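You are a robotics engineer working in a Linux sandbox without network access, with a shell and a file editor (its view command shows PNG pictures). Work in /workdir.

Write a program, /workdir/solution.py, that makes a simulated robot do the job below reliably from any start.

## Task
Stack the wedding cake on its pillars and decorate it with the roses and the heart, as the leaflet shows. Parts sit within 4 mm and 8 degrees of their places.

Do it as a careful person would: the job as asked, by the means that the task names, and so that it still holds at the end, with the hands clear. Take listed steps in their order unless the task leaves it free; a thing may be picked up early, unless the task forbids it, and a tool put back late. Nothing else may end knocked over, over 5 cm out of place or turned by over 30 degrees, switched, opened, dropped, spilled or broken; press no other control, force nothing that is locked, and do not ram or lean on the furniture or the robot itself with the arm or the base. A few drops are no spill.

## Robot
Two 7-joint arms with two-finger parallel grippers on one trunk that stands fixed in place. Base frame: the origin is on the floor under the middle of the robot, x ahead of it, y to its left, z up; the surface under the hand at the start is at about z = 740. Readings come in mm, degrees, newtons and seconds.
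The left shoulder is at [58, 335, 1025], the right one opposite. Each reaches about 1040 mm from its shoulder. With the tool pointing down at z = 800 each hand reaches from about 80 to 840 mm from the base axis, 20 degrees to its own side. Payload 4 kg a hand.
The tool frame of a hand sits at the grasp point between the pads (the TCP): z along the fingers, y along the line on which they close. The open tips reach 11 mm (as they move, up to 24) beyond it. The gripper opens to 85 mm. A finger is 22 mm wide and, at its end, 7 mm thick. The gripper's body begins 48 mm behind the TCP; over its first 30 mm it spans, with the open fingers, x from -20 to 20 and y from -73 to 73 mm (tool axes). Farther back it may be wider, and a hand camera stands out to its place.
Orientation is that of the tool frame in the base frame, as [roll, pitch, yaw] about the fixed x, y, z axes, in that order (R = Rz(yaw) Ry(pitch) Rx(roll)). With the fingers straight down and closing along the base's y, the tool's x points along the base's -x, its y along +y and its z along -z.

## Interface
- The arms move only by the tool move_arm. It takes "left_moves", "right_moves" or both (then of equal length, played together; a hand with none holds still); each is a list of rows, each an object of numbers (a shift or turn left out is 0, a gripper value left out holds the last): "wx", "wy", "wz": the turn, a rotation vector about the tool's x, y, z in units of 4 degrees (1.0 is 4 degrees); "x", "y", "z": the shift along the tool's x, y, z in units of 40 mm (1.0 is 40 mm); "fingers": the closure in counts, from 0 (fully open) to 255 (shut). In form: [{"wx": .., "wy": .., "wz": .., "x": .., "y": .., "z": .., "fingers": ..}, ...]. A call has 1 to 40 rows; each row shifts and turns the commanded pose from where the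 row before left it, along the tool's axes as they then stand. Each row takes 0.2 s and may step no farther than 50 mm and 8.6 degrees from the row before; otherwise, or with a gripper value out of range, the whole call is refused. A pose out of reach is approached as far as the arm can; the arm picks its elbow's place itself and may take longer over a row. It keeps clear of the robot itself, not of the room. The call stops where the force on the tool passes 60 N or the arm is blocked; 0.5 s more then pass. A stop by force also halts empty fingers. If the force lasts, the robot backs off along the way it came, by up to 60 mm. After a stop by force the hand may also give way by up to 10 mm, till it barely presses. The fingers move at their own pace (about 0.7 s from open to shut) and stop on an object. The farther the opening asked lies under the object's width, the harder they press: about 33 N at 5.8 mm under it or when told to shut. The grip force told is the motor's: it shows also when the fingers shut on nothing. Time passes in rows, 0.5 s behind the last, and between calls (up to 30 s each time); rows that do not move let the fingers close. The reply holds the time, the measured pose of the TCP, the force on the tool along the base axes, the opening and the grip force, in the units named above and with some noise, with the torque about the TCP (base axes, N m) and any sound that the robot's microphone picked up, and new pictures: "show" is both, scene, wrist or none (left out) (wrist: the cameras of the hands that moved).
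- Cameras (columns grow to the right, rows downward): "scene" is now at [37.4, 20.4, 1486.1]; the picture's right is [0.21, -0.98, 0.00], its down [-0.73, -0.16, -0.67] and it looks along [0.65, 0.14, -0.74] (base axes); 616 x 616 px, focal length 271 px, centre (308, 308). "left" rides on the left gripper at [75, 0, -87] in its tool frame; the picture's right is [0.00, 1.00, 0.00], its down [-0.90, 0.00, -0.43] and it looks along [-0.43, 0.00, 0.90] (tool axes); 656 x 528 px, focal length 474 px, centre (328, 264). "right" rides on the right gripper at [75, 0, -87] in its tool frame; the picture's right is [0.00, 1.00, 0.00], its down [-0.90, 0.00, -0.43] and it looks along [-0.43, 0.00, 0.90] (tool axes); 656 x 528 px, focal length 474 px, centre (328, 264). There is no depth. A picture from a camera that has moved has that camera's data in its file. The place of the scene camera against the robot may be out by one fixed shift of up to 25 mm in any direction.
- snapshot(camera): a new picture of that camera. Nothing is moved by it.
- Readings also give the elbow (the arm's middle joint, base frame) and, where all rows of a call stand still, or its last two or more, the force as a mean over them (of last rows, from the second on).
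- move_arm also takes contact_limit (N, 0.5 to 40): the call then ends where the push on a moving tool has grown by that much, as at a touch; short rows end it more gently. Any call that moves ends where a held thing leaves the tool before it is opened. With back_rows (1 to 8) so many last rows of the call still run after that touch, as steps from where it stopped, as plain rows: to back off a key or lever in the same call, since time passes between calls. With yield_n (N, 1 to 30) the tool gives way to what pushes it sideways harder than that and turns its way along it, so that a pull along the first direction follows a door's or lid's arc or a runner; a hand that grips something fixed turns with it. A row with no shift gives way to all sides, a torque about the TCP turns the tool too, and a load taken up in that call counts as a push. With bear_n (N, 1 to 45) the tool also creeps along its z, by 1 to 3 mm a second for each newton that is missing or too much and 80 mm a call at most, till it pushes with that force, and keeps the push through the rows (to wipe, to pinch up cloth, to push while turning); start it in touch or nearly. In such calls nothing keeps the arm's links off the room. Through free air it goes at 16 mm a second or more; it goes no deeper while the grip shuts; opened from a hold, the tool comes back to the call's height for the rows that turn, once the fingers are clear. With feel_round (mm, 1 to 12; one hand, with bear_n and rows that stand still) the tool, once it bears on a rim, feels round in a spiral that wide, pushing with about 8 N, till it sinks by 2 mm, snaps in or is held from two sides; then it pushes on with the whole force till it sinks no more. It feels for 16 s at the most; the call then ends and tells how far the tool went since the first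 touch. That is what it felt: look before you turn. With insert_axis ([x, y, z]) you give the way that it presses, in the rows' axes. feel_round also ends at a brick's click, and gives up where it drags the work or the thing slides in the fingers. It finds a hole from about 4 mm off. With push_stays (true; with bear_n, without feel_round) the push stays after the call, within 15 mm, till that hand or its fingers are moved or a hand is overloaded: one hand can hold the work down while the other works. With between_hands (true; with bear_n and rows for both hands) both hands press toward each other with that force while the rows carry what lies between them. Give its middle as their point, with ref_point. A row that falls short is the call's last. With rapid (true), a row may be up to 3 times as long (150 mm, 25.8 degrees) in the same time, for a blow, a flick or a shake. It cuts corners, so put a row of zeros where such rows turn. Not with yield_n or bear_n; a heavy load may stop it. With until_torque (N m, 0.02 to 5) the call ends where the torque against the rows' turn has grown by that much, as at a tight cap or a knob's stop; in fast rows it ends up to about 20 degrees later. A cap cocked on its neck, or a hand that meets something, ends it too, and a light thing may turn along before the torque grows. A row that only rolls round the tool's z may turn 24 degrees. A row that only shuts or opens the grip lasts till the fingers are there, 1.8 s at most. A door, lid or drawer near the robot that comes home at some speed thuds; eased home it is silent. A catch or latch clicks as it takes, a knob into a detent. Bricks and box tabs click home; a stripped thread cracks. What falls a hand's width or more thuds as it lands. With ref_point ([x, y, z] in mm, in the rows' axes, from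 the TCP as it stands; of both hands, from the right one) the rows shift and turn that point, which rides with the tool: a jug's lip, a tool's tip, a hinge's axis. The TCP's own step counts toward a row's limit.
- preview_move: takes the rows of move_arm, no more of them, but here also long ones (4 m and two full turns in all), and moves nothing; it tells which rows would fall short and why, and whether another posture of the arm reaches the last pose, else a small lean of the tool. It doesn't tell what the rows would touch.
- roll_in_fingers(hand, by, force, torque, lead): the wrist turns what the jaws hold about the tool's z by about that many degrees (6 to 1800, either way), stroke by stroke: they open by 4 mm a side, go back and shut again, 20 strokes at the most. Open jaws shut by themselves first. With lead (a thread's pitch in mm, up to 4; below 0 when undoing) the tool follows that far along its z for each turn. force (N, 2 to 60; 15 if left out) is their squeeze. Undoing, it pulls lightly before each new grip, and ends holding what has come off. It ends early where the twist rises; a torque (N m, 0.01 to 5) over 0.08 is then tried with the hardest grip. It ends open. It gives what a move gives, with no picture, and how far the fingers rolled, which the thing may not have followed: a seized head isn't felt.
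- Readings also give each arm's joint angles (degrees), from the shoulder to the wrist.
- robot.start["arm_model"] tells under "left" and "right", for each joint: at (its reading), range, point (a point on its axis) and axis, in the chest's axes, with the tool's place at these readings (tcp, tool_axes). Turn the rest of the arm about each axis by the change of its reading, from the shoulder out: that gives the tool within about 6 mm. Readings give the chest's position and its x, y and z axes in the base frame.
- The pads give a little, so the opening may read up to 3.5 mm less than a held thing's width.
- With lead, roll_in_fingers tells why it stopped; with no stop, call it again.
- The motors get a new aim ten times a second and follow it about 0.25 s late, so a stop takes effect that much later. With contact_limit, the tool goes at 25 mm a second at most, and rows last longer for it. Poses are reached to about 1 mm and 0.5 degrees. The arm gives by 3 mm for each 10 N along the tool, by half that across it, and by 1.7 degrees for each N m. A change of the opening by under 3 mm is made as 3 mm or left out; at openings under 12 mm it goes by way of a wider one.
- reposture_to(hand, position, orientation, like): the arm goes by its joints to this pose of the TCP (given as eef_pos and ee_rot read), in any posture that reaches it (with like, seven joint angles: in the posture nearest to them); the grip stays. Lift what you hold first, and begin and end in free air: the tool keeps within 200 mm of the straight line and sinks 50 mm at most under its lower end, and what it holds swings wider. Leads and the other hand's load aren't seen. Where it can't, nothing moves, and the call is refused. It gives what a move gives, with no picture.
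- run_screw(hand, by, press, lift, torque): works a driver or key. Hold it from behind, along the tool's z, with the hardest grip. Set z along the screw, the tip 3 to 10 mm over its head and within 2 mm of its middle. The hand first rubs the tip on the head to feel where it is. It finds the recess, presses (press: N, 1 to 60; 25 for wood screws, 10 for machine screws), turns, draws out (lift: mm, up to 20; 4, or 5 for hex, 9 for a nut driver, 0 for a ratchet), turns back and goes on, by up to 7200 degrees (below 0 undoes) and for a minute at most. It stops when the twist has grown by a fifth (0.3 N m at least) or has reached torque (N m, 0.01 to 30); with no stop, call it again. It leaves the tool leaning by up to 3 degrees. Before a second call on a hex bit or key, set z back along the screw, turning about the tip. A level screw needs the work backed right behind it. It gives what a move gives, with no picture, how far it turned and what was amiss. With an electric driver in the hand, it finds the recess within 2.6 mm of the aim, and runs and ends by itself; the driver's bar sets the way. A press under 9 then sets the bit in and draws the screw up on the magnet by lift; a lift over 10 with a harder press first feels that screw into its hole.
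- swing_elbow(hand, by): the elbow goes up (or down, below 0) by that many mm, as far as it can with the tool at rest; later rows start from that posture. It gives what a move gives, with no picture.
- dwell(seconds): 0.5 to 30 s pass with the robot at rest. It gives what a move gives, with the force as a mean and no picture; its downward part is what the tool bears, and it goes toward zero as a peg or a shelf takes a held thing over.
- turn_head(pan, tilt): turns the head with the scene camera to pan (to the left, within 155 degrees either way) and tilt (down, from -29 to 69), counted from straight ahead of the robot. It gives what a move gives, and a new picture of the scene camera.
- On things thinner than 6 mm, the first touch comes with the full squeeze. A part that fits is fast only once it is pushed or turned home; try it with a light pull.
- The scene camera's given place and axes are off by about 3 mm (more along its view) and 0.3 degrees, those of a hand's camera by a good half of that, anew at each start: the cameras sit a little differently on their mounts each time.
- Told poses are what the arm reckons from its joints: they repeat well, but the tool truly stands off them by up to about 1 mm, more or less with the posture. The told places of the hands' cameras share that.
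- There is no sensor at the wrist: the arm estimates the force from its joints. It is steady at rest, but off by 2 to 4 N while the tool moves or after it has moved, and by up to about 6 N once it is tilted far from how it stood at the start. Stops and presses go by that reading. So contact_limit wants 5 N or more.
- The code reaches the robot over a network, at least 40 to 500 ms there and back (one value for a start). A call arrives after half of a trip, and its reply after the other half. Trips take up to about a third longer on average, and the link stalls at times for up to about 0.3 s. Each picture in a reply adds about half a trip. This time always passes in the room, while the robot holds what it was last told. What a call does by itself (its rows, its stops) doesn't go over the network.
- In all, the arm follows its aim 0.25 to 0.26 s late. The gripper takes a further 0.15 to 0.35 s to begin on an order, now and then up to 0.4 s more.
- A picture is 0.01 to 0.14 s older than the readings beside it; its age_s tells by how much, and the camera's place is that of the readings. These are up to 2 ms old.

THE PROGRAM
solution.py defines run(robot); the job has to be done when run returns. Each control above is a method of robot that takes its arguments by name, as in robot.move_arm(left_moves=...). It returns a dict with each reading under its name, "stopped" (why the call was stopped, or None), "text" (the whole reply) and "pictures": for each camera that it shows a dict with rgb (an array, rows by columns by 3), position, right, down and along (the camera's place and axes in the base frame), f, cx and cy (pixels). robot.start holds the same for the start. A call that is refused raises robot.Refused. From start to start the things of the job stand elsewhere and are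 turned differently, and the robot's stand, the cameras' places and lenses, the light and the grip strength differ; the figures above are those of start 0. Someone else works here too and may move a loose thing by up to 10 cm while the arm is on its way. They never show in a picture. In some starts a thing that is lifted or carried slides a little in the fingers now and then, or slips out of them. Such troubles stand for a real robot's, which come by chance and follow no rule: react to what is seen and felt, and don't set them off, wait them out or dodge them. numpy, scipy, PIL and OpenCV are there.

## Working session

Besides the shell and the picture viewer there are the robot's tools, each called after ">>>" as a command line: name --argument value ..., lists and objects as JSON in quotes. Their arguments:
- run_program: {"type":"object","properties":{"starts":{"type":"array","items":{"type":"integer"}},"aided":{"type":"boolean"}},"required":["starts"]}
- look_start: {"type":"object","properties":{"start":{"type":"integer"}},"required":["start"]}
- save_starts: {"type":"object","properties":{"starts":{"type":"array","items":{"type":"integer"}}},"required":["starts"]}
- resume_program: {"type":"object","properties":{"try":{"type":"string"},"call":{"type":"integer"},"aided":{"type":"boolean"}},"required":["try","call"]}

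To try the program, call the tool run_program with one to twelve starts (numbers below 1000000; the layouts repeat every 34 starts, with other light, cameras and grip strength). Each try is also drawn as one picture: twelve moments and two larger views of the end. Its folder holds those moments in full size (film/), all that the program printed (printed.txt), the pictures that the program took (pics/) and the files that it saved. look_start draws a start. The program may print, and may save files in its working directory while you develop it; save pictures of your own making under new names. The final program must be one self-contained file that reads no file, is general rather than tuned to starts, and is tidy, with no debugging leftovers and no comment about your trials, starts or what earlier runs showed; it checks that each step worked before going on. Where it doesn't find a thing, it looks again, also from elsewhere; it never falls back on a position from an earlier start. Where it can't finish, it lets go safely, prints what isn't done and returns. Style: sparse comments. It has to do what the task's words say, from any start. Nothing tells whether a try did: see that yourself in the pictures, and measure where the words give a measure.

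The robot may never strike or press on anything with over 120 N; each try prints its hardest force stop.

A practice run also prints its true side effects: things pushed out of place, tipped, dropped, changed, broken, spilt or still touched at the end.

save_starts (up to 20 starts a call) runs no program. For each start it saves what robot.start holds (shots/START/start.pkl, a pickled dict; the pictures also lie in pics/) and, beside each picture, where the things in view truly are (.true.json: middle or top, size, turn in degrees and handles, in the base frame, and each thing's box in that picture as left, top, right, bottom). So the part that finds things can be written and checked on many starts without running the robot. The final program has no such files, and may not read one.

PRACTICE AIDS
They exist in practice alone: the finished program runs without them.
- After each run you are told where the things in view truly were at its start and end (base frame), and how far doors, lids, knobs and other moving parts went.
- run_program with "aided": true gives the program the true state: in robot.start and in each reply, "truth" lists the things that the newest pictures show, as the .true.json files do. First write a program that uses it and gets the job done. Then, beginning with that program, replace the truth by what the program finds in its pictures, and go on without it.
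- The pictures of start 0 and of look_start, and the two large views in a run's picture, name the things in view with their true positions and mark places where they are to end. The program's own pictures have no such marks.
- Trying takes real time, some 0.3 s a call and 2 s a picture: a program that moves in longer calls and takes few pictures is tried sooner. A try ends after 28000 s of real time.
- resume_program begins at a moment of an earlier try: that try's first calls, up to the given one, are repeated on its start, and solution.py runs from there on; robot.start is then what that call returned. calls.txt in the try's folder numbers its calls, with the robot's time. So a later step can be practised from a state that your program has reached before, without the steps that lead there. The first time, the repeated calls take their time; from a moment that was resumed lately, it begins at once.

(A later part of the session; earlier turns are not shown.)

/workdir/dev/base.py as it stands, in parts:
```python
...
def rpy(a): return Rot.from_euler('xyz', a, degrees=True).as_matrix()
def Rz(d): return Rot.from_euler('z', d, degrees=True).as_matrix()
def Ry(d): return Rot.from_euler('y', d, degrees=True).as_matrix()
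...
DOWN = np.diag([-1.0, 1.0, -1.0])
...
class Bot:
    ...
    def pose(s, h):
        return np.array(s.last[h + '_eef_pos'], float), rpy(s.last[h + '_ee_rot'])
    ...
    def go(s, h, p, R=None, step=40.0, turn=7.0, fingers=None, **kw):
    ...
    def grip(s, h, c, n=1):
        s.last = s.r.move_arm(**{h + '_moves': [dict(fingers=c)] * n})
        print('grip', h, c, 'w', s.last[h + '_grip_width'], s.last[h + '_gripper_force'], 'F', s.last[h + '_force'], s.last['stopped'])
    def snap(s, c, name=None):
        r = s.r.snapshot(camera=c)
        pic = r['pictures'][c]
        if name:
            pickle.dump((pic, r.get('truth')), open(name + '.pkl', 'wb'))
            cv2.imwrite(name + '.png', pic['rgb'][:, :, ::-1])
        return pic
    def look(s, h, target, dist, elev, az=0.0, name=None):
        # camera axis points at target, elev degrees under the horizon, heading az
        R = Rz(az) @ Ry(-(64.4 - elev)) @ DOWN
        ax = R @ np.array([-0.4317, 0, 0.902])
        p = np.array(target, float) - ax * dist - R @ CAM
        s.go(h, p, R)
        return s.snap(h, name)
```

View /tmp/a2.png

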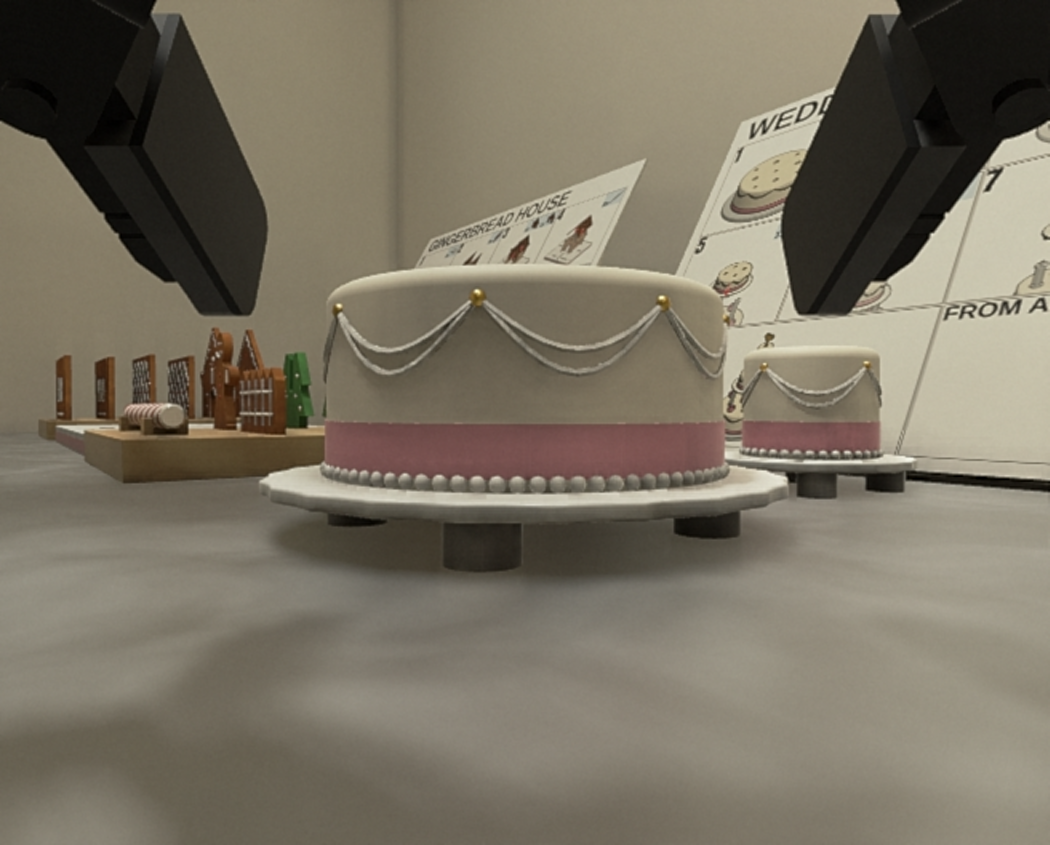

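View /tmp/g0.png

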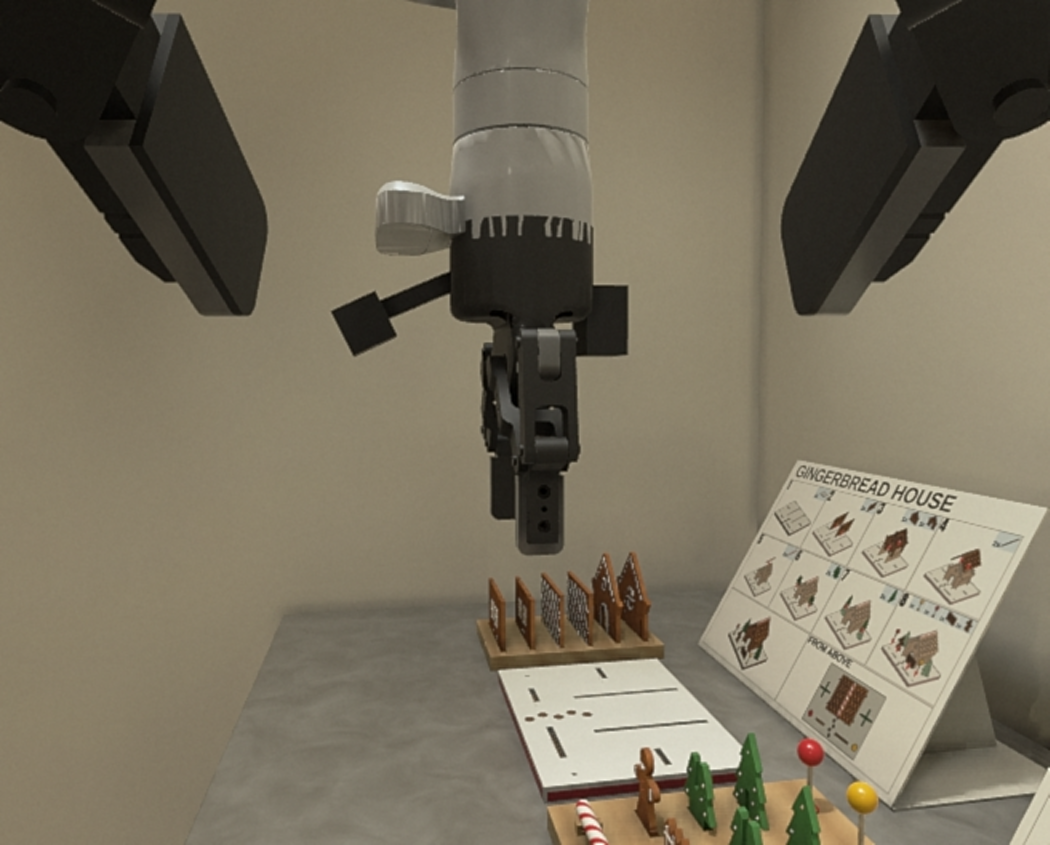

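View /tmp/r0.png

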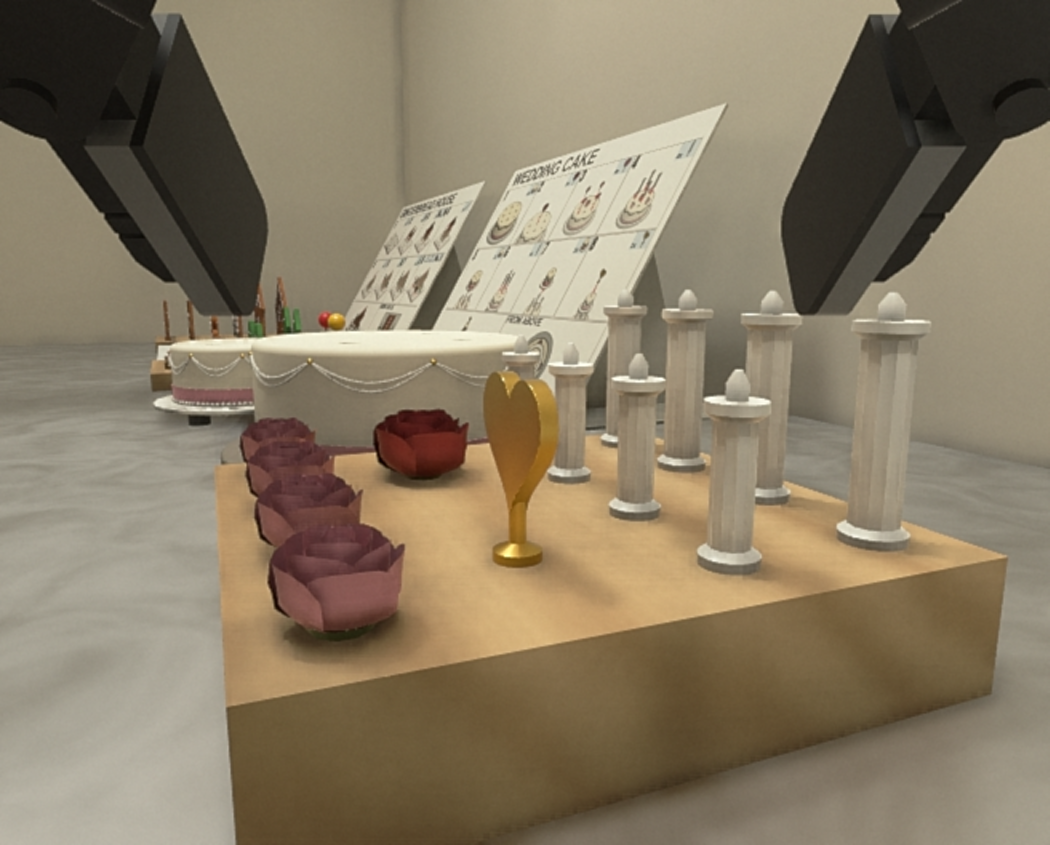

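```bash
cd /workdir; cat > /tmp/f.py <<'E'
import pickle,numpy as np,cv2,sys
sys.path.insert(0,'dev')
from base import *
np.set_printoptions(precision=2,suppress=True,linewidth=150)
ims=[]
for s in range(20):
    d=pickle.load(open(f'shots/{s}/start.pkl','rb'))
    for h in ['left','right']:
        p=d['pictures'][h]; R=rpy(d[h+'_ee_rot']); t=np.array(d[h+'_eef_pos'])
        C=np.stack([p['right'],p['down'],p['along']],1)
        if s<6: print(s,h,R.T@(p['position']-t),(R.T@C).T.ravel().round(4)*100,d[h+'_grip_width'])
        if s<4: ims.append(cv2.resize((255*(p['rgb'][300:,:220,::-1]/255.)**0.6).astype(np.uint8),None,fx=1.5,fy=1.5))
cv2.imwrite('/tmp/m.png',np.vstack([np.hstack(ims[i*4:i*4+4]) for i in range(2)]))
E
python3 /tmp/f.py
```

```text
0 left [ 75.    -0.32 -87.5 ] [  0.08 100.    -0.01 -90.21   0.06 -43.16 -43.16   0.04  90.21] 85.3
0 right [ 74.35  -1.2  -87.53] [ -0.02 100.    -0.03 -90.29  -0.03 -43.01 -43.01   0.02  90.29] 85.3
1 left [ 75.3   0.1 -87.5] [  0.09 100.     0.09 -90.3    0.11 -42.96 -42.96  -0.05  90.3 ] 85.2
1 right [ 76.1    0.73 -87.3 ] [  0.03 100.     0.03 -90.32   0.03 -42.94 -42.94  -0.01  90.32] 85.2
2 left [ 74.85  -0.13 -87.43] [  0.18 100.    -0.03 -90.27   0.16 -43.04 -43.04   0.12  90.27] 85.1
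2 right [ 74.75  -1.27 -87.37] [  0.07 100.     0.   -90.22   0.05 -43.16 -43.16   0.01  90.21] 85.1
3 left [ 74.7   -0.37 -87.2 ] [ -0.1  100.    -0.07 -90.28  -0.12 -43.03 -43.03   0.02  90.28] 85.1
3 right [ 74.2  -0.8 -87.5] [  0.01 100.    -0.02 -90.29  -0.   -42.99 -42.99   0.02  90.29] 85.1
4 left [ 75.5   0.1 -87.3] [ -0.04 100.    -0.07 -90.27  -0.07 -43.03 -43.03   0.05  90.27] 85.3
4 right [ 76.     0.77 -87.7 ] [  0.01 100.    -0.16 -90.26  -0.05 -43.04 -43.04   0.15  90.26] 85.3
5 left [ 75.2  -0.3 -87.4] [  0.04 100.    -0.03 -90.28   0.02 -43.01 -43.01   0.05  90.28] 85.3
5 right [ 75.5   -1.17 -87.5 ] [ -0.04 100.    -0.05 -90.27  -0.06 -43.02 -43.02   0.02  90.27] 85.3
```

View /tmp/m.png

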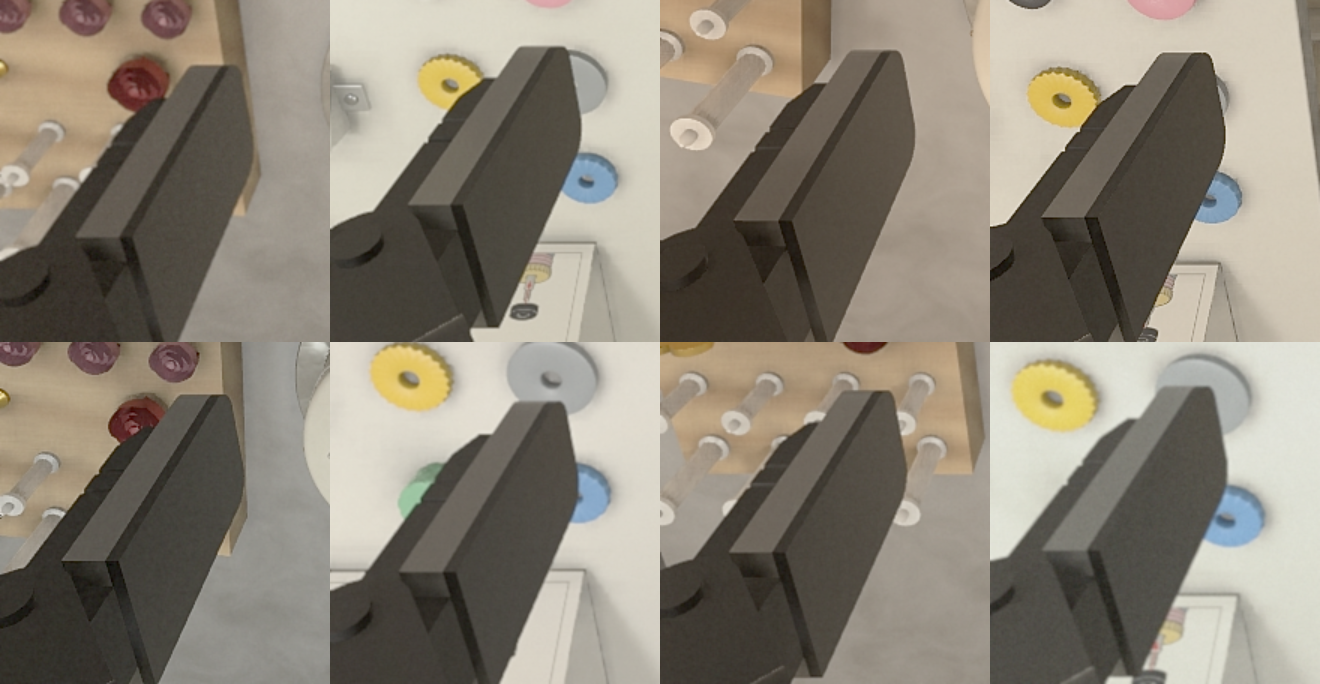

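```bash
cd /workdir; cat > /tmp/f.py <<'E'
import pickle,numpy as np,cv2,sys
sys.path.insert(0,'dev')
from base import *
from scipy.ndimage import map_coordinates, gaussian_filter1d
from scipy.optimize import least_squares
np.set_printoptions(precision=2,suppress=True,linewidth=170)
a=np.arctan2(0.4303,0.9027)
C0=np.array([[0,1,0],[-np.cos(a),0,-np.sin(a)],[-np.sin(a),0,np.cos(a)]]).T
T0=np.array([75,0,-87.4])
def proj(P,q):
    C=C0@Rot.from_rotvec(q[3:6],degrees=True).as_matrix()
    v=(P-T0-q[:3])@C
    return v[:,:2]/v[:,2:]*474.4+[327.5,263.5]
def lines(w):
    L=[]
    for s in (-1,1):
        h=w/2
        L+=[([11,s*(h+2),10],[11,s*(h+6),10],[0,0,1]),
            ([6,s*h,11],[-6,s*h,11],[0,-s,0]),
            ([-11,s*h,4],[-11,s*h,-22],[0,-s,0]),
            ([11,s*(h+7.5),8],[11,s*(h+7.5),3],[0,s,0])]
    P=[];T=[];N=[];I=[]
    for i,(p,q,n) in enumerate(L):
        k=[8,14,24,8][i%4]
        for t in np.linspace(0,1,k):
            P.append(np.array(p)*(1-t)+np.array(q)*t);T.append(np.subtract(q,p)/100);N.append(n);I.append(i)
    return map(np.array,(P,T,N,I))
allr=[];allq=[]
for s in range(20):
    d=pickle.load(open(f'shots/{s}/start.pkl','rb'))
    for h in ['left','right']:
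        p=d['pictures'][h]; g=p['rgb'].astype(np.float32).max(2)
        P,T,N,I=lines(d[h+'_grip_width'])
        q=np.zeros(6)
        for rad in (22,8,5):
            u=proj(P,q); t=proj(P+T,q)-u; n=np.c_[t[:,1],-t[:,0]]; n/=np.linalg.norm(n,axis=1)[:,None]
            n*=np.sign(((proj(P+N,q)-u)*n).sum(1))[:,None]
            o=np.arange(-rad,rad+.01,.25)
            S=u[:,None]+n[:,None]*o[None,:,None]
            v=map_coordinates(g,[S[...,1],S[...,0]],order=1,mode='nearest')
            dv=gaussian_filter1d(v if rad<10 else np.log(v+20),4,axis=1,order=1)
            k=dv.argmax(1); e=u+n*o[k][:,None]
            r=least_squares(lambda z:((proj(P,np.r_[z,0,0,0])-e)*n).sum(1),q[:3],loss='soft_l1',f_scale=0.5); q[:3]=r.x
        res=np.array([np.median(r.fun[I==i]) for i in range(8)])
        R=rpy(d[h+'_ee_rot']); told=R.T@(p['position']-np.array(d[h+'_eef_pos']))
        if s<8: print(s,h,q[:3],told-T0,res)
        allr.append(res);allq.append(np.r_[q[:3],told-T0])
print(np.mean(allr,0),np.std(allr,0)); print(np.mean(allq,0),np.std(allq,0)); print(np.corrcoef(np.array(allq).T))
E
python3 /tmp/f.py
```

```text
0 left [ 2.24 -1.4   1.96] [ 0.   -0.32 -0.1 ] [ 1.97 -0.69  2.08  1.29  1.47 -0.52  2.49  1.24]
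0 right [ 1.11 -0.13 -1.46] [-0.65 -1.2  -0.13] [ 1.03 -0.7   2.34  1.01  0.78 -1.18  1.57  1.2 ]
1 left [-0.98 -2.3   2.73] [ 0.3  0.1 -0.1] [ 1.48 -0.65  2.25  0.85  2.48 -0.77  1.38  1.33]
1 right [1.29 2.24 0.13] [1.1  0.73 0.1 ] [ 1.21 -0.55  2.22  0.52  1.46 -0.48  2.05  0.83]
2 left [0.48 0.39 1.33] [-0.15 -0.13 -0.03] [ 1.1  -1.17  2.25  1.14  1.85 -0.37  2.29  0.92]
2 right [ 1.01 -0.68  2.09] [-0.25 -1.27  0.03] [ 2.04 -0.47  1.75  1.5   1.79 -0.71  2.5   0.87]
3 left [ 0.16  0.26 -0.11] [-0.3  -0.37  0.2 ] [ 2.8  -0.46  1.51  1.74  1.8  -0.44  2.52  1.23]
3 right [-1.05  1.31  0.87] [-0.8 -0.8 -0.1] [ 1.89 -0.54  2.29  1.45  1.64 -0.56  2.14  1.47]
4 left [ 1.85 -0.86  2.29] [0.5 0.1 0.1] [ 3.84 -0.42  0.88  2.43  2.59 -0.51  1.8   1.77]
4 right [-0.52  0.46  2.19] [ 1.    0.77 -0.3 ] [ 3.17 -0.7   0.95  2.39  3.29 -0.53  1.13  2.22]
5 left [ 0.41 -0.56  1.83] [ 0.2 -0.3 -0. ] [ 1.53 -0.67  1.83  1.12  1.28 -0.5   2.62  0.46]
5 right [ 3.53  1.3  -3.46] [ 0.5  -1.17 -0.1 ] [ 1.   -0.5   2.25  0.75  1.   -0.76  1.99  1.01]
6 left [-2.19  1.76  3.64] [ 0.1  -0.17  0.2 ] [ 1.85 -0.78  2.81  0.65  2.1  -0.44  1.88  1.08]
6 right [-1.47  0.08  0.82] [ 0.15 -1.27  0.13] [-2.68 -0.21  0.42  3.61  4.19  0.31  0.19  3.34]
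7 left [ 1.52  2.1  -0.4 ] [ 0.5  0.1 -0.1] [ 1.91 -0.93  2.15  1.89  1.66 -0.4   1.94  1.19]
7 right [ 1.17  1.02 -1.73] [ 1.   0.8 -0.2] [-0.13 -0.26  0.74  2.5   4.   -0.23  0.52  2.73]
[ 1.95 -0.62  1.78  1.59  2.15 -0.55  1.86  1.46] [1.14 0.21 0.6  0.74 0.91 0.23 0.6  0.71]
[ 0.83  0.06  0.7   0.16 -0.07 -0.01] [1.3  1.07 1.72 0.67 0.71 0.16]
[[ 1.    0.11 -0.52 -0.03  0.06 -0.05]
 [ 0.11  1.   -0.12  0.07 -0.03  0.15]
 [-0.52 -0.12  1.   -0.08  0.12  0.14]
 [-0.03  0.07 -0.08  1.    0.32 -0.13]
 [ 0.06 -0.03  0.12  0.32  1.   -0.17]
 [-0.05  0.15  0.14 -0.13 -0.17  1.  ]]
```

```bash
cd /workdir; python3 - <<'E'
s=open('dev/base.py').read()
s=s.replace("pickle.dump((pic, r.get('truth')), open(name + '.pkl', 'wb'))","pickle.dump((pic, r.get('truth'), {k: v for k, v in s.last.items() if k not in ('pictures', 'truth')}), open(name + '.pkl', 'wb'))")
s=s.replace("            cv2.imwrite(name + '.png', pic['rgb'][:, :, ::-1])\n","")
open('dev/base.py','w').write(s)
E
cat dev/base.py > solution.py; cat >> solution.py <<'E'

def run(robot):
    b = Bot(robot)
    c = [667, 182, 822]
    k = 0
    for dist, el, az in [(260, 64.4, 0), (200, 64.4, 0), (200, 64.4, 40), (200, 64.4, 80), (200, 64.4, -30), (200, 45, -30), (200, 45, 0), (200, 30, 0), (200, 45, 40), (300, 45, 0), (260, 64.4, 0)]:
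        pic = b.look('left', c, dist, el, az, name='L%d' % k); k += 1
        p, R = b.pose('left')
        print('   cam in tool', np.round(R.T @ (pic['position'] - p), 2))
    p, R = b.pose('left')
    for d in [(0, 0, 0), (.5, 0, 0), (.5, 0, 0), (-.5, 0, 0), (0, .5, 0), (0, .5, 0), (0, 0, .5), (0, 0, -.5), (2, 0, 0), (-2, 0, 0)]:
        p0, _ = b.pose('left')
        b.last = robot.move_arm(left_moves=[dict(x=d[0] / 40, y=d[1] / 40, z=d[2] / 40)])
        p1, _ = b.pose('left')
        print(d, np.round(R.T @ (p1 - p0), 2), b.last['left_ee_rot'], b.last['t'])
    for cnt in (50, 100, 150, 200, 230, 255):
        b.grip('left', cnt)
        pic = b.snap('left', 'F%d' % cnt)
        p, R = b.pose('left')
        print('   cam in tool', np.round(R.T @ (pic['position'] - p), 2), p)
    b.grip('left', 0)
    b.go('left', [450, 450, 1050], DOWN)
    k = 0
    for dist, el, az in [(220, 45, 45), (220, 30, 45), (220, 45, 70), (220, 30, 20)]:
        pic = b.look('right', c, dist, el, az, name='R%d' % k); k += 1
        p, R = b.pose('right')
        print('   cam in tool', np.round(R.T @ (pic['position'] - p), 2))
    b.go('right', [450, -100, 1050], DOWN)
    b.go('left', [520, 330, 1000], Rz(90) @ DOWN)
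    b.look('right', [520, 330, 1040], 330, 10, az=90, name='G0')
    b.grip('left', 255)
    b.snap('right', 'G1')
E
```

```text
(no output)
```

>>> run_program --starts '[0]' --aided true

```text
start 0: the program ran to its end; ended at 78 s after 60 calls; force stops 0; side effects: none; picture: runs/006_start0/film.png
truly, at the start (base frame, mm): bottom cake tier middle [667.0, 182.0, 781.0], turned -91.0 degrees; middle cake tier middle [586.0, 409.0, 773.0], turned -91.0 degrees; small cake tier middle [745.0, 425.0, 769.0], turned -95.0 degrees; long pillar middle [724.0, -12.0, 802.0], turned -93.0 degrees; short pillar middle [672.0, -10.0, 796.0], turned -93.0 degrees; sugar rose middle [568.0, -5.0, 781.0], turned -93.0 degrees; long pillar middle [722.0, -62.0, 802.0], turned -93.0 degrees; short pillar middle [670.0, -60.0, 796.0], turned -93.0 degrees; sugar rose middle [566.0, -55.0, 781.0], turned -93.0 degrees; long pillar middle [719.0, -112.0, 802.0], turned -93.0 degrees; short pillar middle [667.0, -110.0, 796.0], turned -93.0 degrees; sugar rose middle [563.0, -105.0, 781.0], turned -93.0 degrees; long pillar middle [717.0, -162.0, 802.0], turned -93.0 degrees; short pillar middle [665.0, -160.0, 796.0], turned -93.0 degrees; sugar rose middle [561.0, -155.0, 781.0], turned -93.0 degrees; large sugar rose middle [619.0, -33.0, 783.0], turned -93.0 degrees
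truly, at the end (base frame, mm): bottom cake tier middle [667.0, 182.0, 781.0], turned -91.0 degrees; middle cake tier middle [586.0, 409.0, 773.0], turned -91.0 degrees; small cake tier middle [745.0, 425.0, 769.0], turned -95.0 degrees; long pillar middle [724.0, -12.0, 802.0], turned -93.0 degrees; short pillar middle [672.0, -10.0, 796.0], turned -93.0 degrees; sugar rose middle [568.0, -5.0, 781.0], turned -93.0 degrees; long pillar middle [722.0, -62.0, 802.0], turned -93.0 degrees; short pillar middle [670.0, -60.0, 796.0], turned -93.0 degrees; sugar rose middle [566.0, -55.0, 781.0], turned -93.0 degrees; long pillar middle [719.0, -112.0, 802.0], turned -93.0 degrees; short pillar middle [667.0, -110.0, 796.0], turned -93.0 degrees; sugar rose middle [563.0, -105.0, 781.0], turned -93.0 degrees; long pillar middle [717.0, -162.0, 802.0], turned -93.0 degrees; short pillar middle [665.0, -160.0, 796.0], turned -93.0 degrees; sugar rose middle [561.0, -155.0, 781.0], turned -93.0 degrees; large sugar rose middle [619.0, -33.0, 783.0], turned -93.0 degrees
0.64 -87.3 ]
go left [629.8 182.  969.5] err [0.2 0.1 0.1] [-0.4  0.4 -0.1] F [0.1, -0.5, 1.3] w 85.3 0.1 None
   cam in tool [ 75.01  -0.63 -86.58]
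(0, 0, 0) [-0.1  0.2  0.5] [-179.7, -0.2, -180.0] 28.5
(0.5, 0, 0) [ 0.1 -0.3  0.1] [-179.7, -0.2, -180.0] 29.6
(0.5, 0, 0) [ 0.9  -0.2   0.01] [-179.7, -0.2, -180.0] 30.6
(-0.5, 0, 0) [-0.9   0.2  -0.21] [-179.7, -0.3, -180.0] 31.6
(0, 0.5, 0) [0.3  1.1  0.09] [-179.6, -0.2, -180.0] 32.6
(0, 0.5, 0) [ 0.  -0.1 -0.1] [-179.7, -0.2, -180.0] 33.7
(0, 0, 0.5) [0. 0. 0.] [-179.7, -0.2, -180.0] 34.7
(0, 0, -0.5) [-0.   0.   0.1] [-179.7, -0.3, -180.0] 35.8
(2, 0, 0) [2.1  0.8  0.11] [-179.7, -0.2, -180.0] 36.9
(-2, 0, 0) [-2.3  -1.   -0.51] [-179.7, -0.3, -180.0] 37.9
grip left 50 w 68.5 0.1 F [-0.3, 0.2, 0.4] None
   cam in tool [ 7.496e+01  4.000e-02 -8.741e+01] [629.9 182.8 969.3]
grip left 100 w 52.5 0.0 F [-0.3, 0.3, 0.4] None
   cam in tool [ 7.496e+01  4.000e-02 -8.741e+01] [629.9 182.8 969.3]
grip left 150 w 35.3 0.2 F [-0.3, 0.2, 0.4] None
   cam in tool [ 7.496e+01  4.000e-02 -8.741e+01] [629.9 182.8 969.3]
grip left 200 w 18.5 0.0 F [-0.4, 0.3, 0.5] None
   cam in tool [ 7.496e+01  4.000e-02 -8.741e+01] [629.9 182.8 969.3]
grip left 230 w 8.8 0.1 F [-0.4, 0.3, 0.3] None
   cam in tool [ 7.496e+01  4.000e-02 -8.741e+01] [629.9 182.8 969.3]
grip left 255 w 0.0 26.9 F [-0.4, 0.4, 0.4] None
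   cam in tool [ 74.96   0.14 -87.41] [629.9 182.7 969.3]
grip left 0 w 84.8 0.0 F [-0.4, 0.2, 0.3] None
go left [ 450  450 1050] err [-1.6 -0.9  0.7] [ 0.1 -0.2  0.1] F [-0.1, 1.0, -1.6] w 84.8 0.0 None
go right [627.5 142.5 920.5] err [ 1.  -0.4  0.1] [-0.48  0.08  0.1 ] F [-0.1, -1.8, 1.4] w 85.3 0.0 None
   cam in tool [ 75.92  -0.81 -86.63]
go right [610.8 125.8 902.7] err [-0.3 -0.1 -0.3] [ 0.52 -0.05 -0.27] F [0.6, -0.8, 1.6] w 85.3 0.0 None
   cam in tool [ 75.12  -1.28 -87.78]
go right [647.9 129.5 920.5] err [-11.1  -0.8  -5.4] [ 3.61 -2.25 -6.65] F [-0.4, -0.5, 0.2] w 85.3 0.1 None
   cam in tool [ 75.84  -1.08 -87.69]
go right [592.4 154.8 902.7] err [0.5 0.6 0.3] [ 0.03 -0.09 -0.3 ] F [0.5, -1.1, 0.6] w 85.3 0.0 None
   cam in tool [ 75.06  -1.69 -87.26]
go right [ 450 -100 1050] err [ 1.4 -0.2  1.1] [ 0.  -0.1  0. ] F [1.2, -0.3, -0.4] w 85.3 0.1 None
go left [ 520  330 1000] err [ 0.6 -0.3  0.3] [-0.   0.1  0.2] F [-0.3, 0.3, -2.2] w 84.8 0.1 None
go right [ 520.   119.4 1107.8] err [ -5.9 -19.7  -4.5] [-3.54  3.73 -7.13] F [-0.3, -1.9, 3.0] w 85.3 0.0 None
grip left 255 w 0.0 20.9 F [-0.1, 1.2, -0.6] None
```

```bash
cd /workdir; head -24 runs/006_start0/printed.txt; cat > /tmp/f.py <<'E'
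import pickle,numpy as np,cv2,sys
sys.path.insert(0,'dev')
from base import *
from scipy.optimize import least_squares
np.set_printoptions(precision=2,suppress=True,linewidth=170)
def cam(p): return np.array(p['position']),np.stack([p['right'],p['down'],p['along']],1)
def proj(P,t,C,f=474.4,c=(327.5,263.5)):
    v=(P-t)@C; return v[:,:2]/v[:,2:]*f+c
def pat(q):
    a=np.radians(q[2]+np.arange(8)*45); r=np.tile([q[3],q[4]],4)
    return np.c_[np.r_[q[0],q[0]+r*np.cos(a)],np.r_[q[1],q[1]+r*np.sin(a)],np.full(9,822.)]
D=[]
for n in ['L%d'%i for i in range(11)]+['R0','R1','R2','R3']:
    p,_,rd=pickle.load(open(f'runs/006_start0/{n}.pkl','rb'))
    t,C=cam(p); g=p['rgb'].astype(np.float32).mean(2)
    U=proj(pat([667,182,-1,70,55]),t,C); E=[]
    for u in U:
        x,y=np.round(u).astype(int); w=g[y-22:y+23,x-22:x+23]
        if w.shape!=(45,45): E.append([np.nan]*2); continue
        bg=np.median(w); m=(w<0.8*bg).astype(np.uint8)
        k,l,st,ce=cv2.connectedComponentsWithStats(m)
        if k<2: E.append([np.nan]*2); continue
        i=1+st[1:,4].argmax()
        if st[i,0]==0 or st[i,1]==0 or st[i,0]+st[i,2]==45 or st[i,1]+st[i,3]==45: E.append([np.nan]*2); continue
        E.append(ce[i]+[x-22,y-22])
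    h='left' if n[0]=='L' else 'right'
    D.append((n,t,C,np.array(E),np.array(rd[h+'_eef_pos']),rpy(rd[h+'_ee_rot'])))
pickle.dump(D,open('/tmp/D.pkl','wb'))
DL=D[:11]
a=np.arctan2(0.4303,0.9027)
C0=np.array([[0,1,0],[-np.cos(a),0,-np.sin(a)],[-np.sin(a),0,np.cos(a)]]).T
for mode in ('cam','tcp'):
    def res(z):
        out=[]
        for n,t,C,E,p,R in DL:
            if mode=='tcp': t=p+R@[75,0,-87.4]; C=R@C0
            Rt=C@C0.T
            r=proj(pat(z[:5]),t+Rt@z[5:8],C@Rot.from_rotvec(z[8:11],degrees=True).as_matrix())-E
            out.append(np.nan_to_num(r).ravel())
        return np.concatenate(out)
    r=least_squares(res,[667,182,-1,70,55,0,0,0,0,0,0],loss='soft_l1')
    print(mode,r.x,np.sqrt((r.fun**2).mean()))
    print(r.fun.reshape(11,9,2).mean(1).T)
E
python3 /tmp/f.py; python3 - <<'E'
import pickle,cv2,numpy as np
I=[pickle.load(open(f'/workdir/runs/006_start0/{n}.pkl','rb'))[0]['rgb'][::-1,::-1,::-1] for n in ['G0','G1']]
cv2.imwrite('/tmp/m.png',(255*(np.hstack(I)/255.)**0.7).astype(np.uint8))
E
```

```text
go left [629.8 182.  969.5] err [ 0.8 -0.1 -0.2] [-0.   0.2  0.1] F [0.1, -0.6, -0.1] w 85.3 0.0 None
   cam in tool [ 75.5    0.43 -87.14]
go left [655.7 182.  915.4] err [0.1 0.3 0.3] [-0.   0.1  0.1] F [-0.1, 1.1, 0.3] w 85.3 0.1 None
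   cam in tool [ 75.35   0.23 -87.07]
go left [658.3 174.7 915.4] err [-0.6  0.1  0.6] [-0.04 -0.42 -0.1 ] F [0.6, 0.6, -0.5] w 85.3 0.0 None
   cam in tool [ 75.25  -0.12 -87.4 ]
go left [665.  170.8 915.4] err [ 0.7 -0.5 -0.1] [ 0.2  -0.03  0.  ] F [0.0, 0.6, 0.2] w 85.3 0.0 None
   cam in tool [ 75.29   0.28 -87.56]
go left [657.2 187.7 915.4] err [-0.1  0.8 -0.4] [-0.36 -0.02 -0.  ] F [1.6, 0.6, 1.4] w 85.3 0.0 None
   cam in tool [ 74.74  -0.48 -87.56]
go left [630.9 202.9 906.3] err [-0.1 -0.3  0.3] [ 0.29 -0.06 -0.2 ] F [0.5, -0.1, 2.3] w 85.3 0.1 None
   cam in tool [ 7.548e+01  6.000e-02 -8.757e+01]
go left [625.3 182.  906.3] err [0.3 0.1 1. ] [-0.28  0.3   0.3 ] F [0.5, 0.1, 1.0] w 85.3 0.0 None
   cam in tool [ 7.502e+01 -6.000e-02 -8.683e+01]
go left [604.9 182.  892.7] err [-0.3  0.  -1. ] [ 0.16 -0.1   0.11] F [0.3, 0.7, 0.5] w 85.3 0.3 None
   cam in tool [ 75.04  -0.39 -87.49]
go left [635.  155.2 906.3] err [-0.2 -1.2 -0.5] [ 0.15  0.26 -0.2 ] F [-1.4, 1.8, -0.4] w 85.3 0.1 None
   cam in tool [ 7.505e+01 -6.000e-02 -8.742e+01]
go left [554.6 182.  977.1] err [-0.7  1.1  0.3] [ 0.19 -0.4  -0.13] F [-2.3, 1.1, 0.4] w 85.3 0.0 None
   cam in tool [ 74.21  -0.64 -87.3 ]
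go left [629.8 182.  969.5] err [0.2 0.1 0.1] [-0.4  0.4 -0.1] F [0.1, -0.5, 1.3] w 85.3 0.1 None
   cam in tool [ 75.01  -0.63 -86.58]
(0, 0, 0) [-0.1  0.2  0.5] [-179.7, -0.2, -180.0] 28.5
(0.5, 0, 0) [ 0.1 -0.3  0.1] [-179.7, -0.2, -180.0] 29.6
cam [667.63 182.67  -1.11  69.97  50.88   0.71  -1.45   0.95   0.06  -0.04   0.17] 0.3959567540681594
[[-0.07 -0.04  0.18 -0.1   0.47 -0.08 -0.15 -0.59  0.18 -0.23  0.51]
 [ 0.06 -0.25  0.09 -0.16 -0.21  0.48 -0.04  0.05  0.28 -0.14 -0.16]]
tcp [667.43 182.95  -1.22  70.38  51.17   1.57  -1.1   -0.09  -0.01  -0.1    0.22] 0.6382076053298439
[[ 1.03  0.56  0.44  0.18  0.18  0.04 -0.42 -1.06 -0.57 -0.57 -0.01]
 [ 0.81 -0.23 -0.08 -0.06  0.31 -0.25 -0.21 -0.04  0.7  -0.65 -0.13]]
```

View /tmp/m.png

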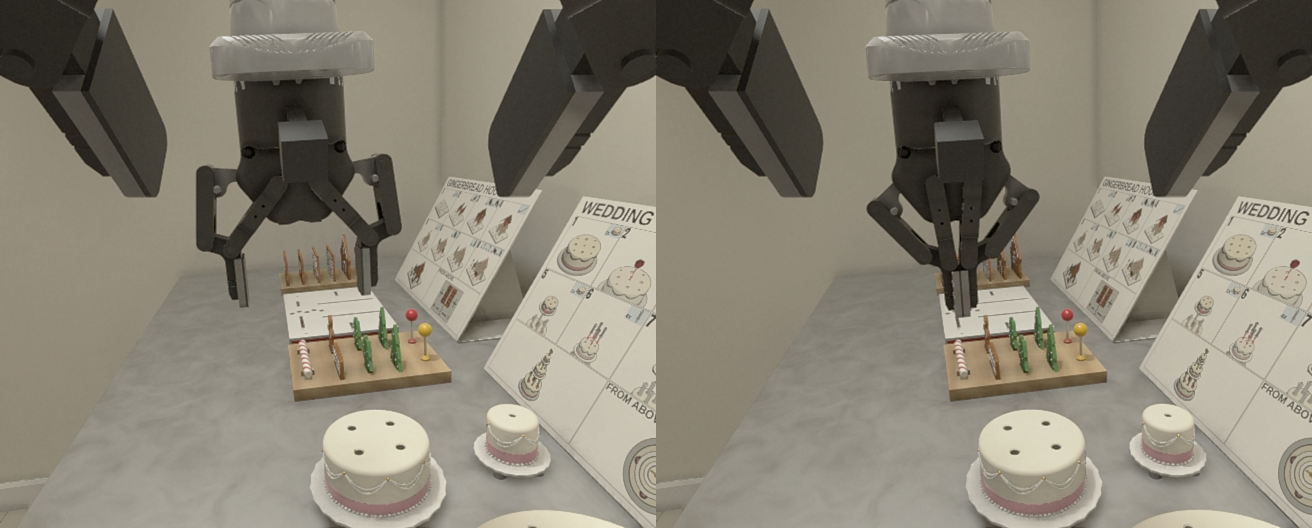

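```bash
cd /workdir; cat > dev/geo.py <<'E'
import pickle,numpy as np,cv2,sys
sys.path.insert(0,'/workdir/dev')
from base import *
from scipy.optimize import least_squares
np.set_printoptions(precision=2,suppress=True,linewidth=170)
a=np.arctan2(0.4303,0.9027)
C0=np.array([[0,1,0],[-np.cos(a),0,-np.sin(a)],[-np.sin(a),0,np.cos(a)]]).T
def cam(p,q=np.zeros(6)):
    t,C=np.array(p['position']),np.stack([p['right'],p['down'],p['along']],1)
    return t+C@C0.T@q[:3], C@Rot.from_rotvec(q[3:],degrees=True).as_matrix()
def proj(P,t,C,f=474.4,c=(327.5,263.5)):
    v=(np.atleast_2d(P)-t)@C; return v[:,:2]/v[:,2:]*f+c
def ray(u,t,C):
    d=C@np.r_[(np.array(u)-(327.5,263.5))/474.4,1]; return d
def pat(q):
    a=np.radians(q[2]+np.arange(8)*45); r=np.tile([70,50.91],4)
    return np.c_[np.r_[q[0],q[0]+r*np.cos(a)],np.r_[q[1],q[1]+r*np.sin(a)],np.full(9,822.)]
QL=np.array([0.71,-1.45,0.95,0.06,-0.04,0.17])
def ortho(p,q,centre,zr,half,k=10):
    # resample the picture on the vertical plane through centre, facing the camera
    t,C=cam(p,q); d=np.array(centre)-t[:2]; d/=np.linalg.norm(d); s=np.array([d[1],-d[0]])
    X,Z=np.meshgrid(np.arange(-half,half,1/k),np.arange(zr[1],zr[0],-1/k))
    P=np.stack([centre[0]+X*s[0],centre[1]+X*s[1],Z],-1)
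    u=proj(P.reshape(-1,3),t,C).reshape(*X.shape,2).astype(np.float32)
    im=cv2.remap(p['rgb'][:,:,::-1].copy(),u[...,0],u[...,1],cv2.INTER_CUBIC)
    for z in range(int(np.ceil(zr[0]/5))*5,zr[1],5):
        y=int((zr[1]-z)*k); cv2.line(im,(0,y),(12,y),(0,255,0)); cv2.line(im,(half*k-4,y),(half*k+4,y),(255,0,0))
        if z%10==0: cv2.putText(im,str(z),(13,y+4),0,.4,(0,255,0))
    for x in range(-half//5*5,half,5): cv2.line(im,((x+half)*k,0),((x+half)*k,14 if x%10==0 else 7),(0,255,0))
    return im
E
cat > /tmp/f.py <<'E'
import sys; sys.path.insert(0,'dev')
from geo import *
D=pickle.load(open('/tmp/D.pkl','rb'))[11:]
def res(z):
    out=[z[3:]/0.17*0.3]
    for n,t,C,E,p,R in D:
        out.append(np.nan_to_num(proj(pat([667.3,182.4,-1.11]),t+C@C0.T@z[:3],C@Rot.from_rotvec(z[3:],degrees=True).as_matrix())-E).ravel())
    return np.concatenate(out)
r=least_squares(res,np.zeros(6),loss='soft_l1'); QR=r.x; print(QR,np.sqrt((r.fun**2).mean()))
p=pickle.load(open('runs/005_start0/r0.pkl','rb'))[0]
ims=[ortho(p,QR,c,(765,860),h,9) for c,h in [((717,-162),16),((665,-160),16),((614.3,-133),22),((561,-155),20),((619,-33),22)]]
p=pickle.load(open('runs/003_start0/rack1.pkl','rb'))[0]
ims+=[ortho(p,QR,(614.3,-133),(765,860),28,9)]
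cv2.imwrite('/tmp/m.png',np.hstack(ims))
# heart foot position
for f,u in [('runs/005_start0/r0.pkl',(655-517/1.6,527-552/1.6)),('runs/003_start0/rack1.pkl',(655-857/2,527-602/2))]:
    t,C=cam(pickle.load(open(f,'rb'))[0],QR); d=ray(u,t,C); print([t+d*(z-t[2])/d[2] for z in (780,782,784)])
E
python3 /tmp/f.py
```

```text
[-0.85  1.2  -1.14 -0.09 -0.1  -0.02] 0.5224891655408936
[array([ 619.72, -120.81,  780.  ]), array([ 617.43, -125.85,  782.  ]), array([ 615.13, -130.89,  784.  ])]
[array([ 622.34, -134.5 ,  780.  ]), array([ 619.93, -133.83,  782.  ]), array([ 617.51, -133.16,  784.  ])]
```

View /tmp/m.png

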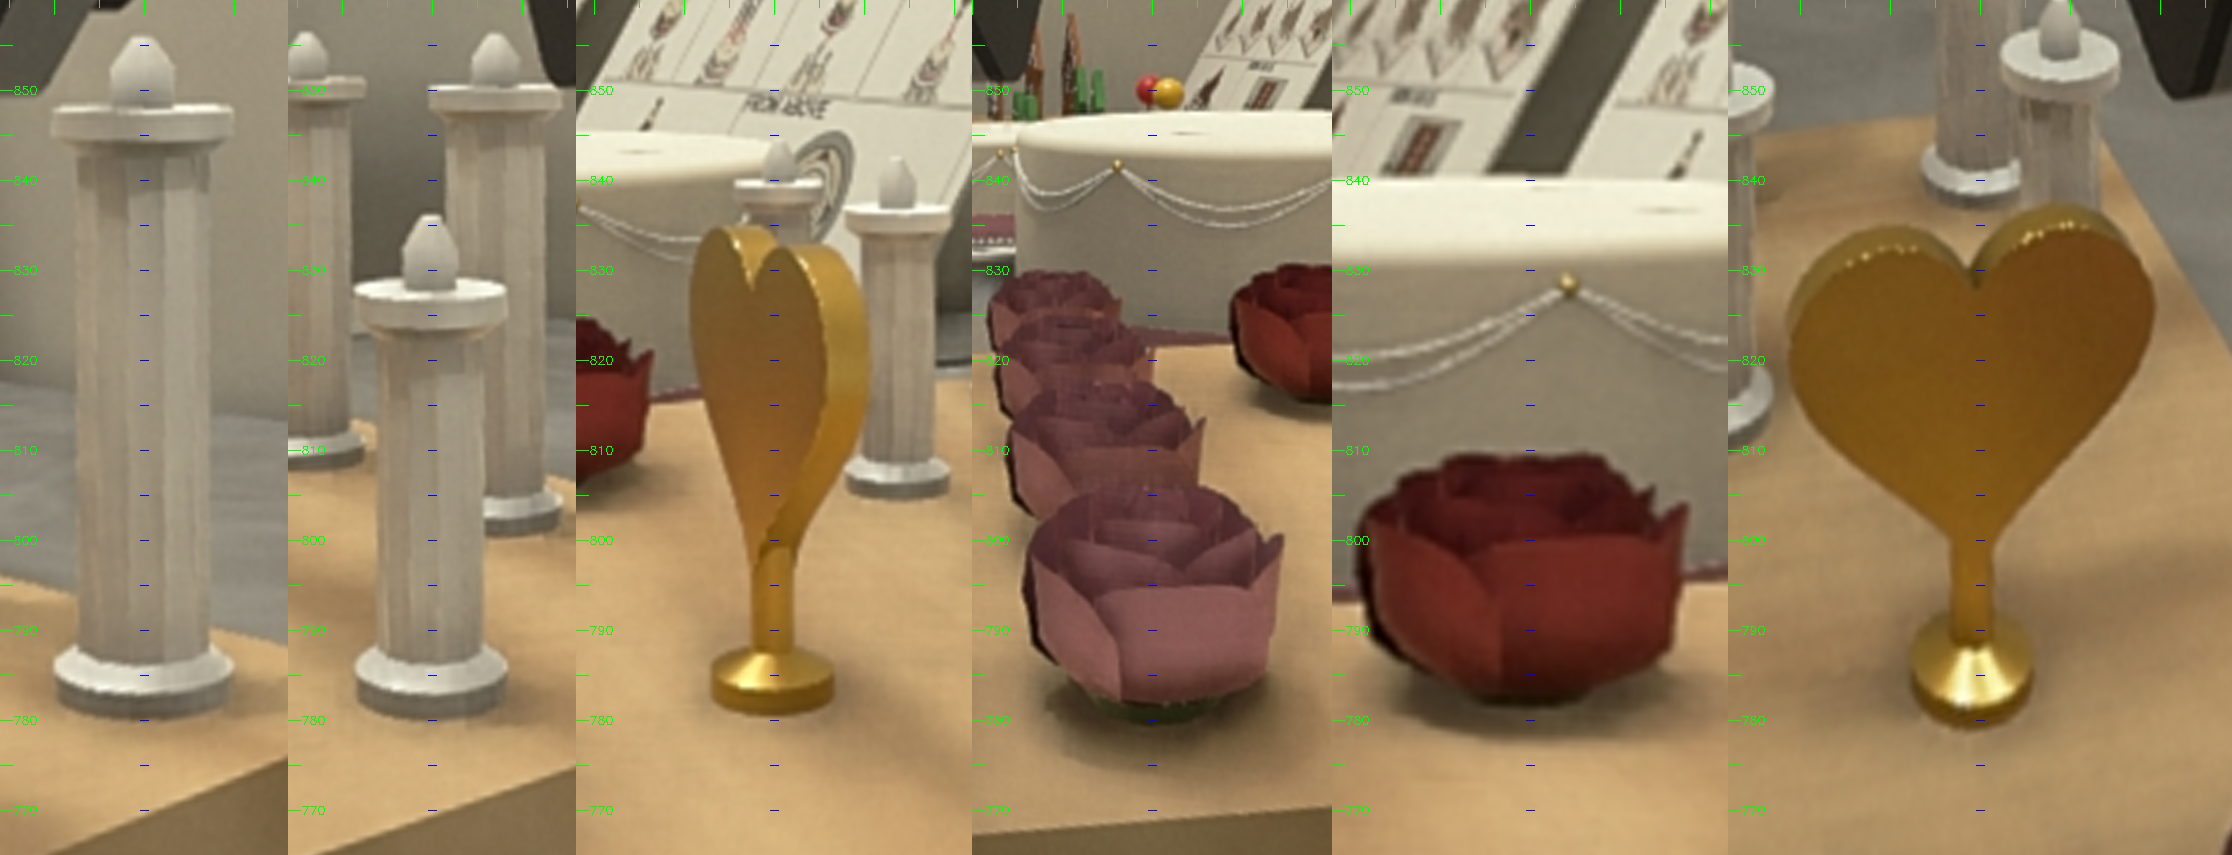

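```bash
cd /workdir; cat >> dev/base.py <<'E'

def ori(h, a): return Rz(h) @ Ry(-a) @ DOWN
def ext(w): return 11 + np.sqrt(57.5 ** 2 - (37 - (85.4 - w) / 2) ** 2) - 44
def cnt(w): return int(np.clip(round((85.3 - w) / 85.3 * 255), 0, 255))
UP = np.array([0, 0, 1.0])
def tcp_for(base, h, tilt, a, zA, w):
    R = ori(h, tilt)
    A = np.array(base, float) + Rz(h) @ [a, 0, zA]
    return A - R @ [-11, 0, ext(w)], R
def fine(b, h, p, R):
    b.go(h, p, R)
    b.last = b.r.move_arm(**{h + '_moves': [{}]})
    if np.linalg.norm(b.pose(h)[0] - p) > 0.4: b.go(h, p, R)
KIND = dict(big=(15, 8.5, 10, 34, 50, 24), rose=(15, 8.5, 10, 26, 42, 24), long=(35, 11, 31, 14.6, 32, 32), short=(35, 8, 18, 12, 29, 24), heart=(35, 14, 39, 40, 56, 24))
def transfer(b, kind, src, h0, dst, h1, name):
    tilt, a, zA, w, wo, spike = KIND[kind]
    p, R = tcp_for(src, h0, tilt, a, zA, w)
    q, Q = tcp_for(dst, h1, tilt, a, zA, w)
    top = max(p[2] + 105, q[2] + spike + 75 if kind != 'heart' else q[2] + spike + 15)
    p0 = b.pose('left')[0]
    b.go('left', [p[0], p[1], max(p0[2], p[2] + 70)] - R[:, 2] * [40, 40, 0], R, fingers=cnt(wo))
    fine(b, 'left', p + 45 * UP, R); b.snap('left', name + '_pre')
    b.go('left', p, R, contact_limit=8)
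    b.grip('left', cnt(w - 6))
    b.snap('left', name + '_grip')
    b.go('left', p + (spike + 8) * UP, R, step=10)
    b.go('left', p + 100 * UP - R[:, 2] * [20, 20, 0], R)
    b.snap('left', name + '_held')
    b.go('left', np.r_[p[:2] - R[:2, 2] * 80, top], R)
    b.go('left', np.r_[q[:2], top], Q)
    fine(b, 'left', q + (spike + 6) * UP, Q); b.snap('left', name + '_hover')
    b.go('left', q - 1 * UP, Q, step=4, contact_limit=6)
    b.grip('left', cnt(wo))
    b.go('left', q + 50 * UP, Q, step=15)
    b.snap('left', name + '_done')
    b.go('left', np.r_[q[:2], top], Q)
    print(name, dst, [(t['name'], t['centre'], t['tilt']) for t in b.r.snapshot(camera='scene')['truth'] if np.hypot(*(np.array(t['centre'][:2]) - dst[:2])) < 15])
E
cat dev/base.py > solution.py; cat >> solution.py <<'E'

def run(robot):
    b = Bot(robot)
    b.go('right', [350, -400, 1050])
    rack = lambda u, v: np.array([642.5, -83.5, 782]) + Rz(-2.6) @ [u, v, 0]
    cake = lambda u, v: np.array([667.4, 182.4, 822]) + Rz(-1.1) @ [u, v, 0]
    transfer(b, 'big', rack(-26, 50), -20, cake(0, 0), -18, 'big')
    transfer(b, 'rose', rack(-78, -75), -20, cake(70, 0), -18, 'rose')
    for i, (u, v) in enumerate([(36, -36), (36, 36), (-36, -36), (-36, 36)]):
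        transfer(b, 'long', rack(78, 75 - 50 * i), -35, cake(u, v), -1, 'long%d' % i)
E
```

```text
(no output)
```

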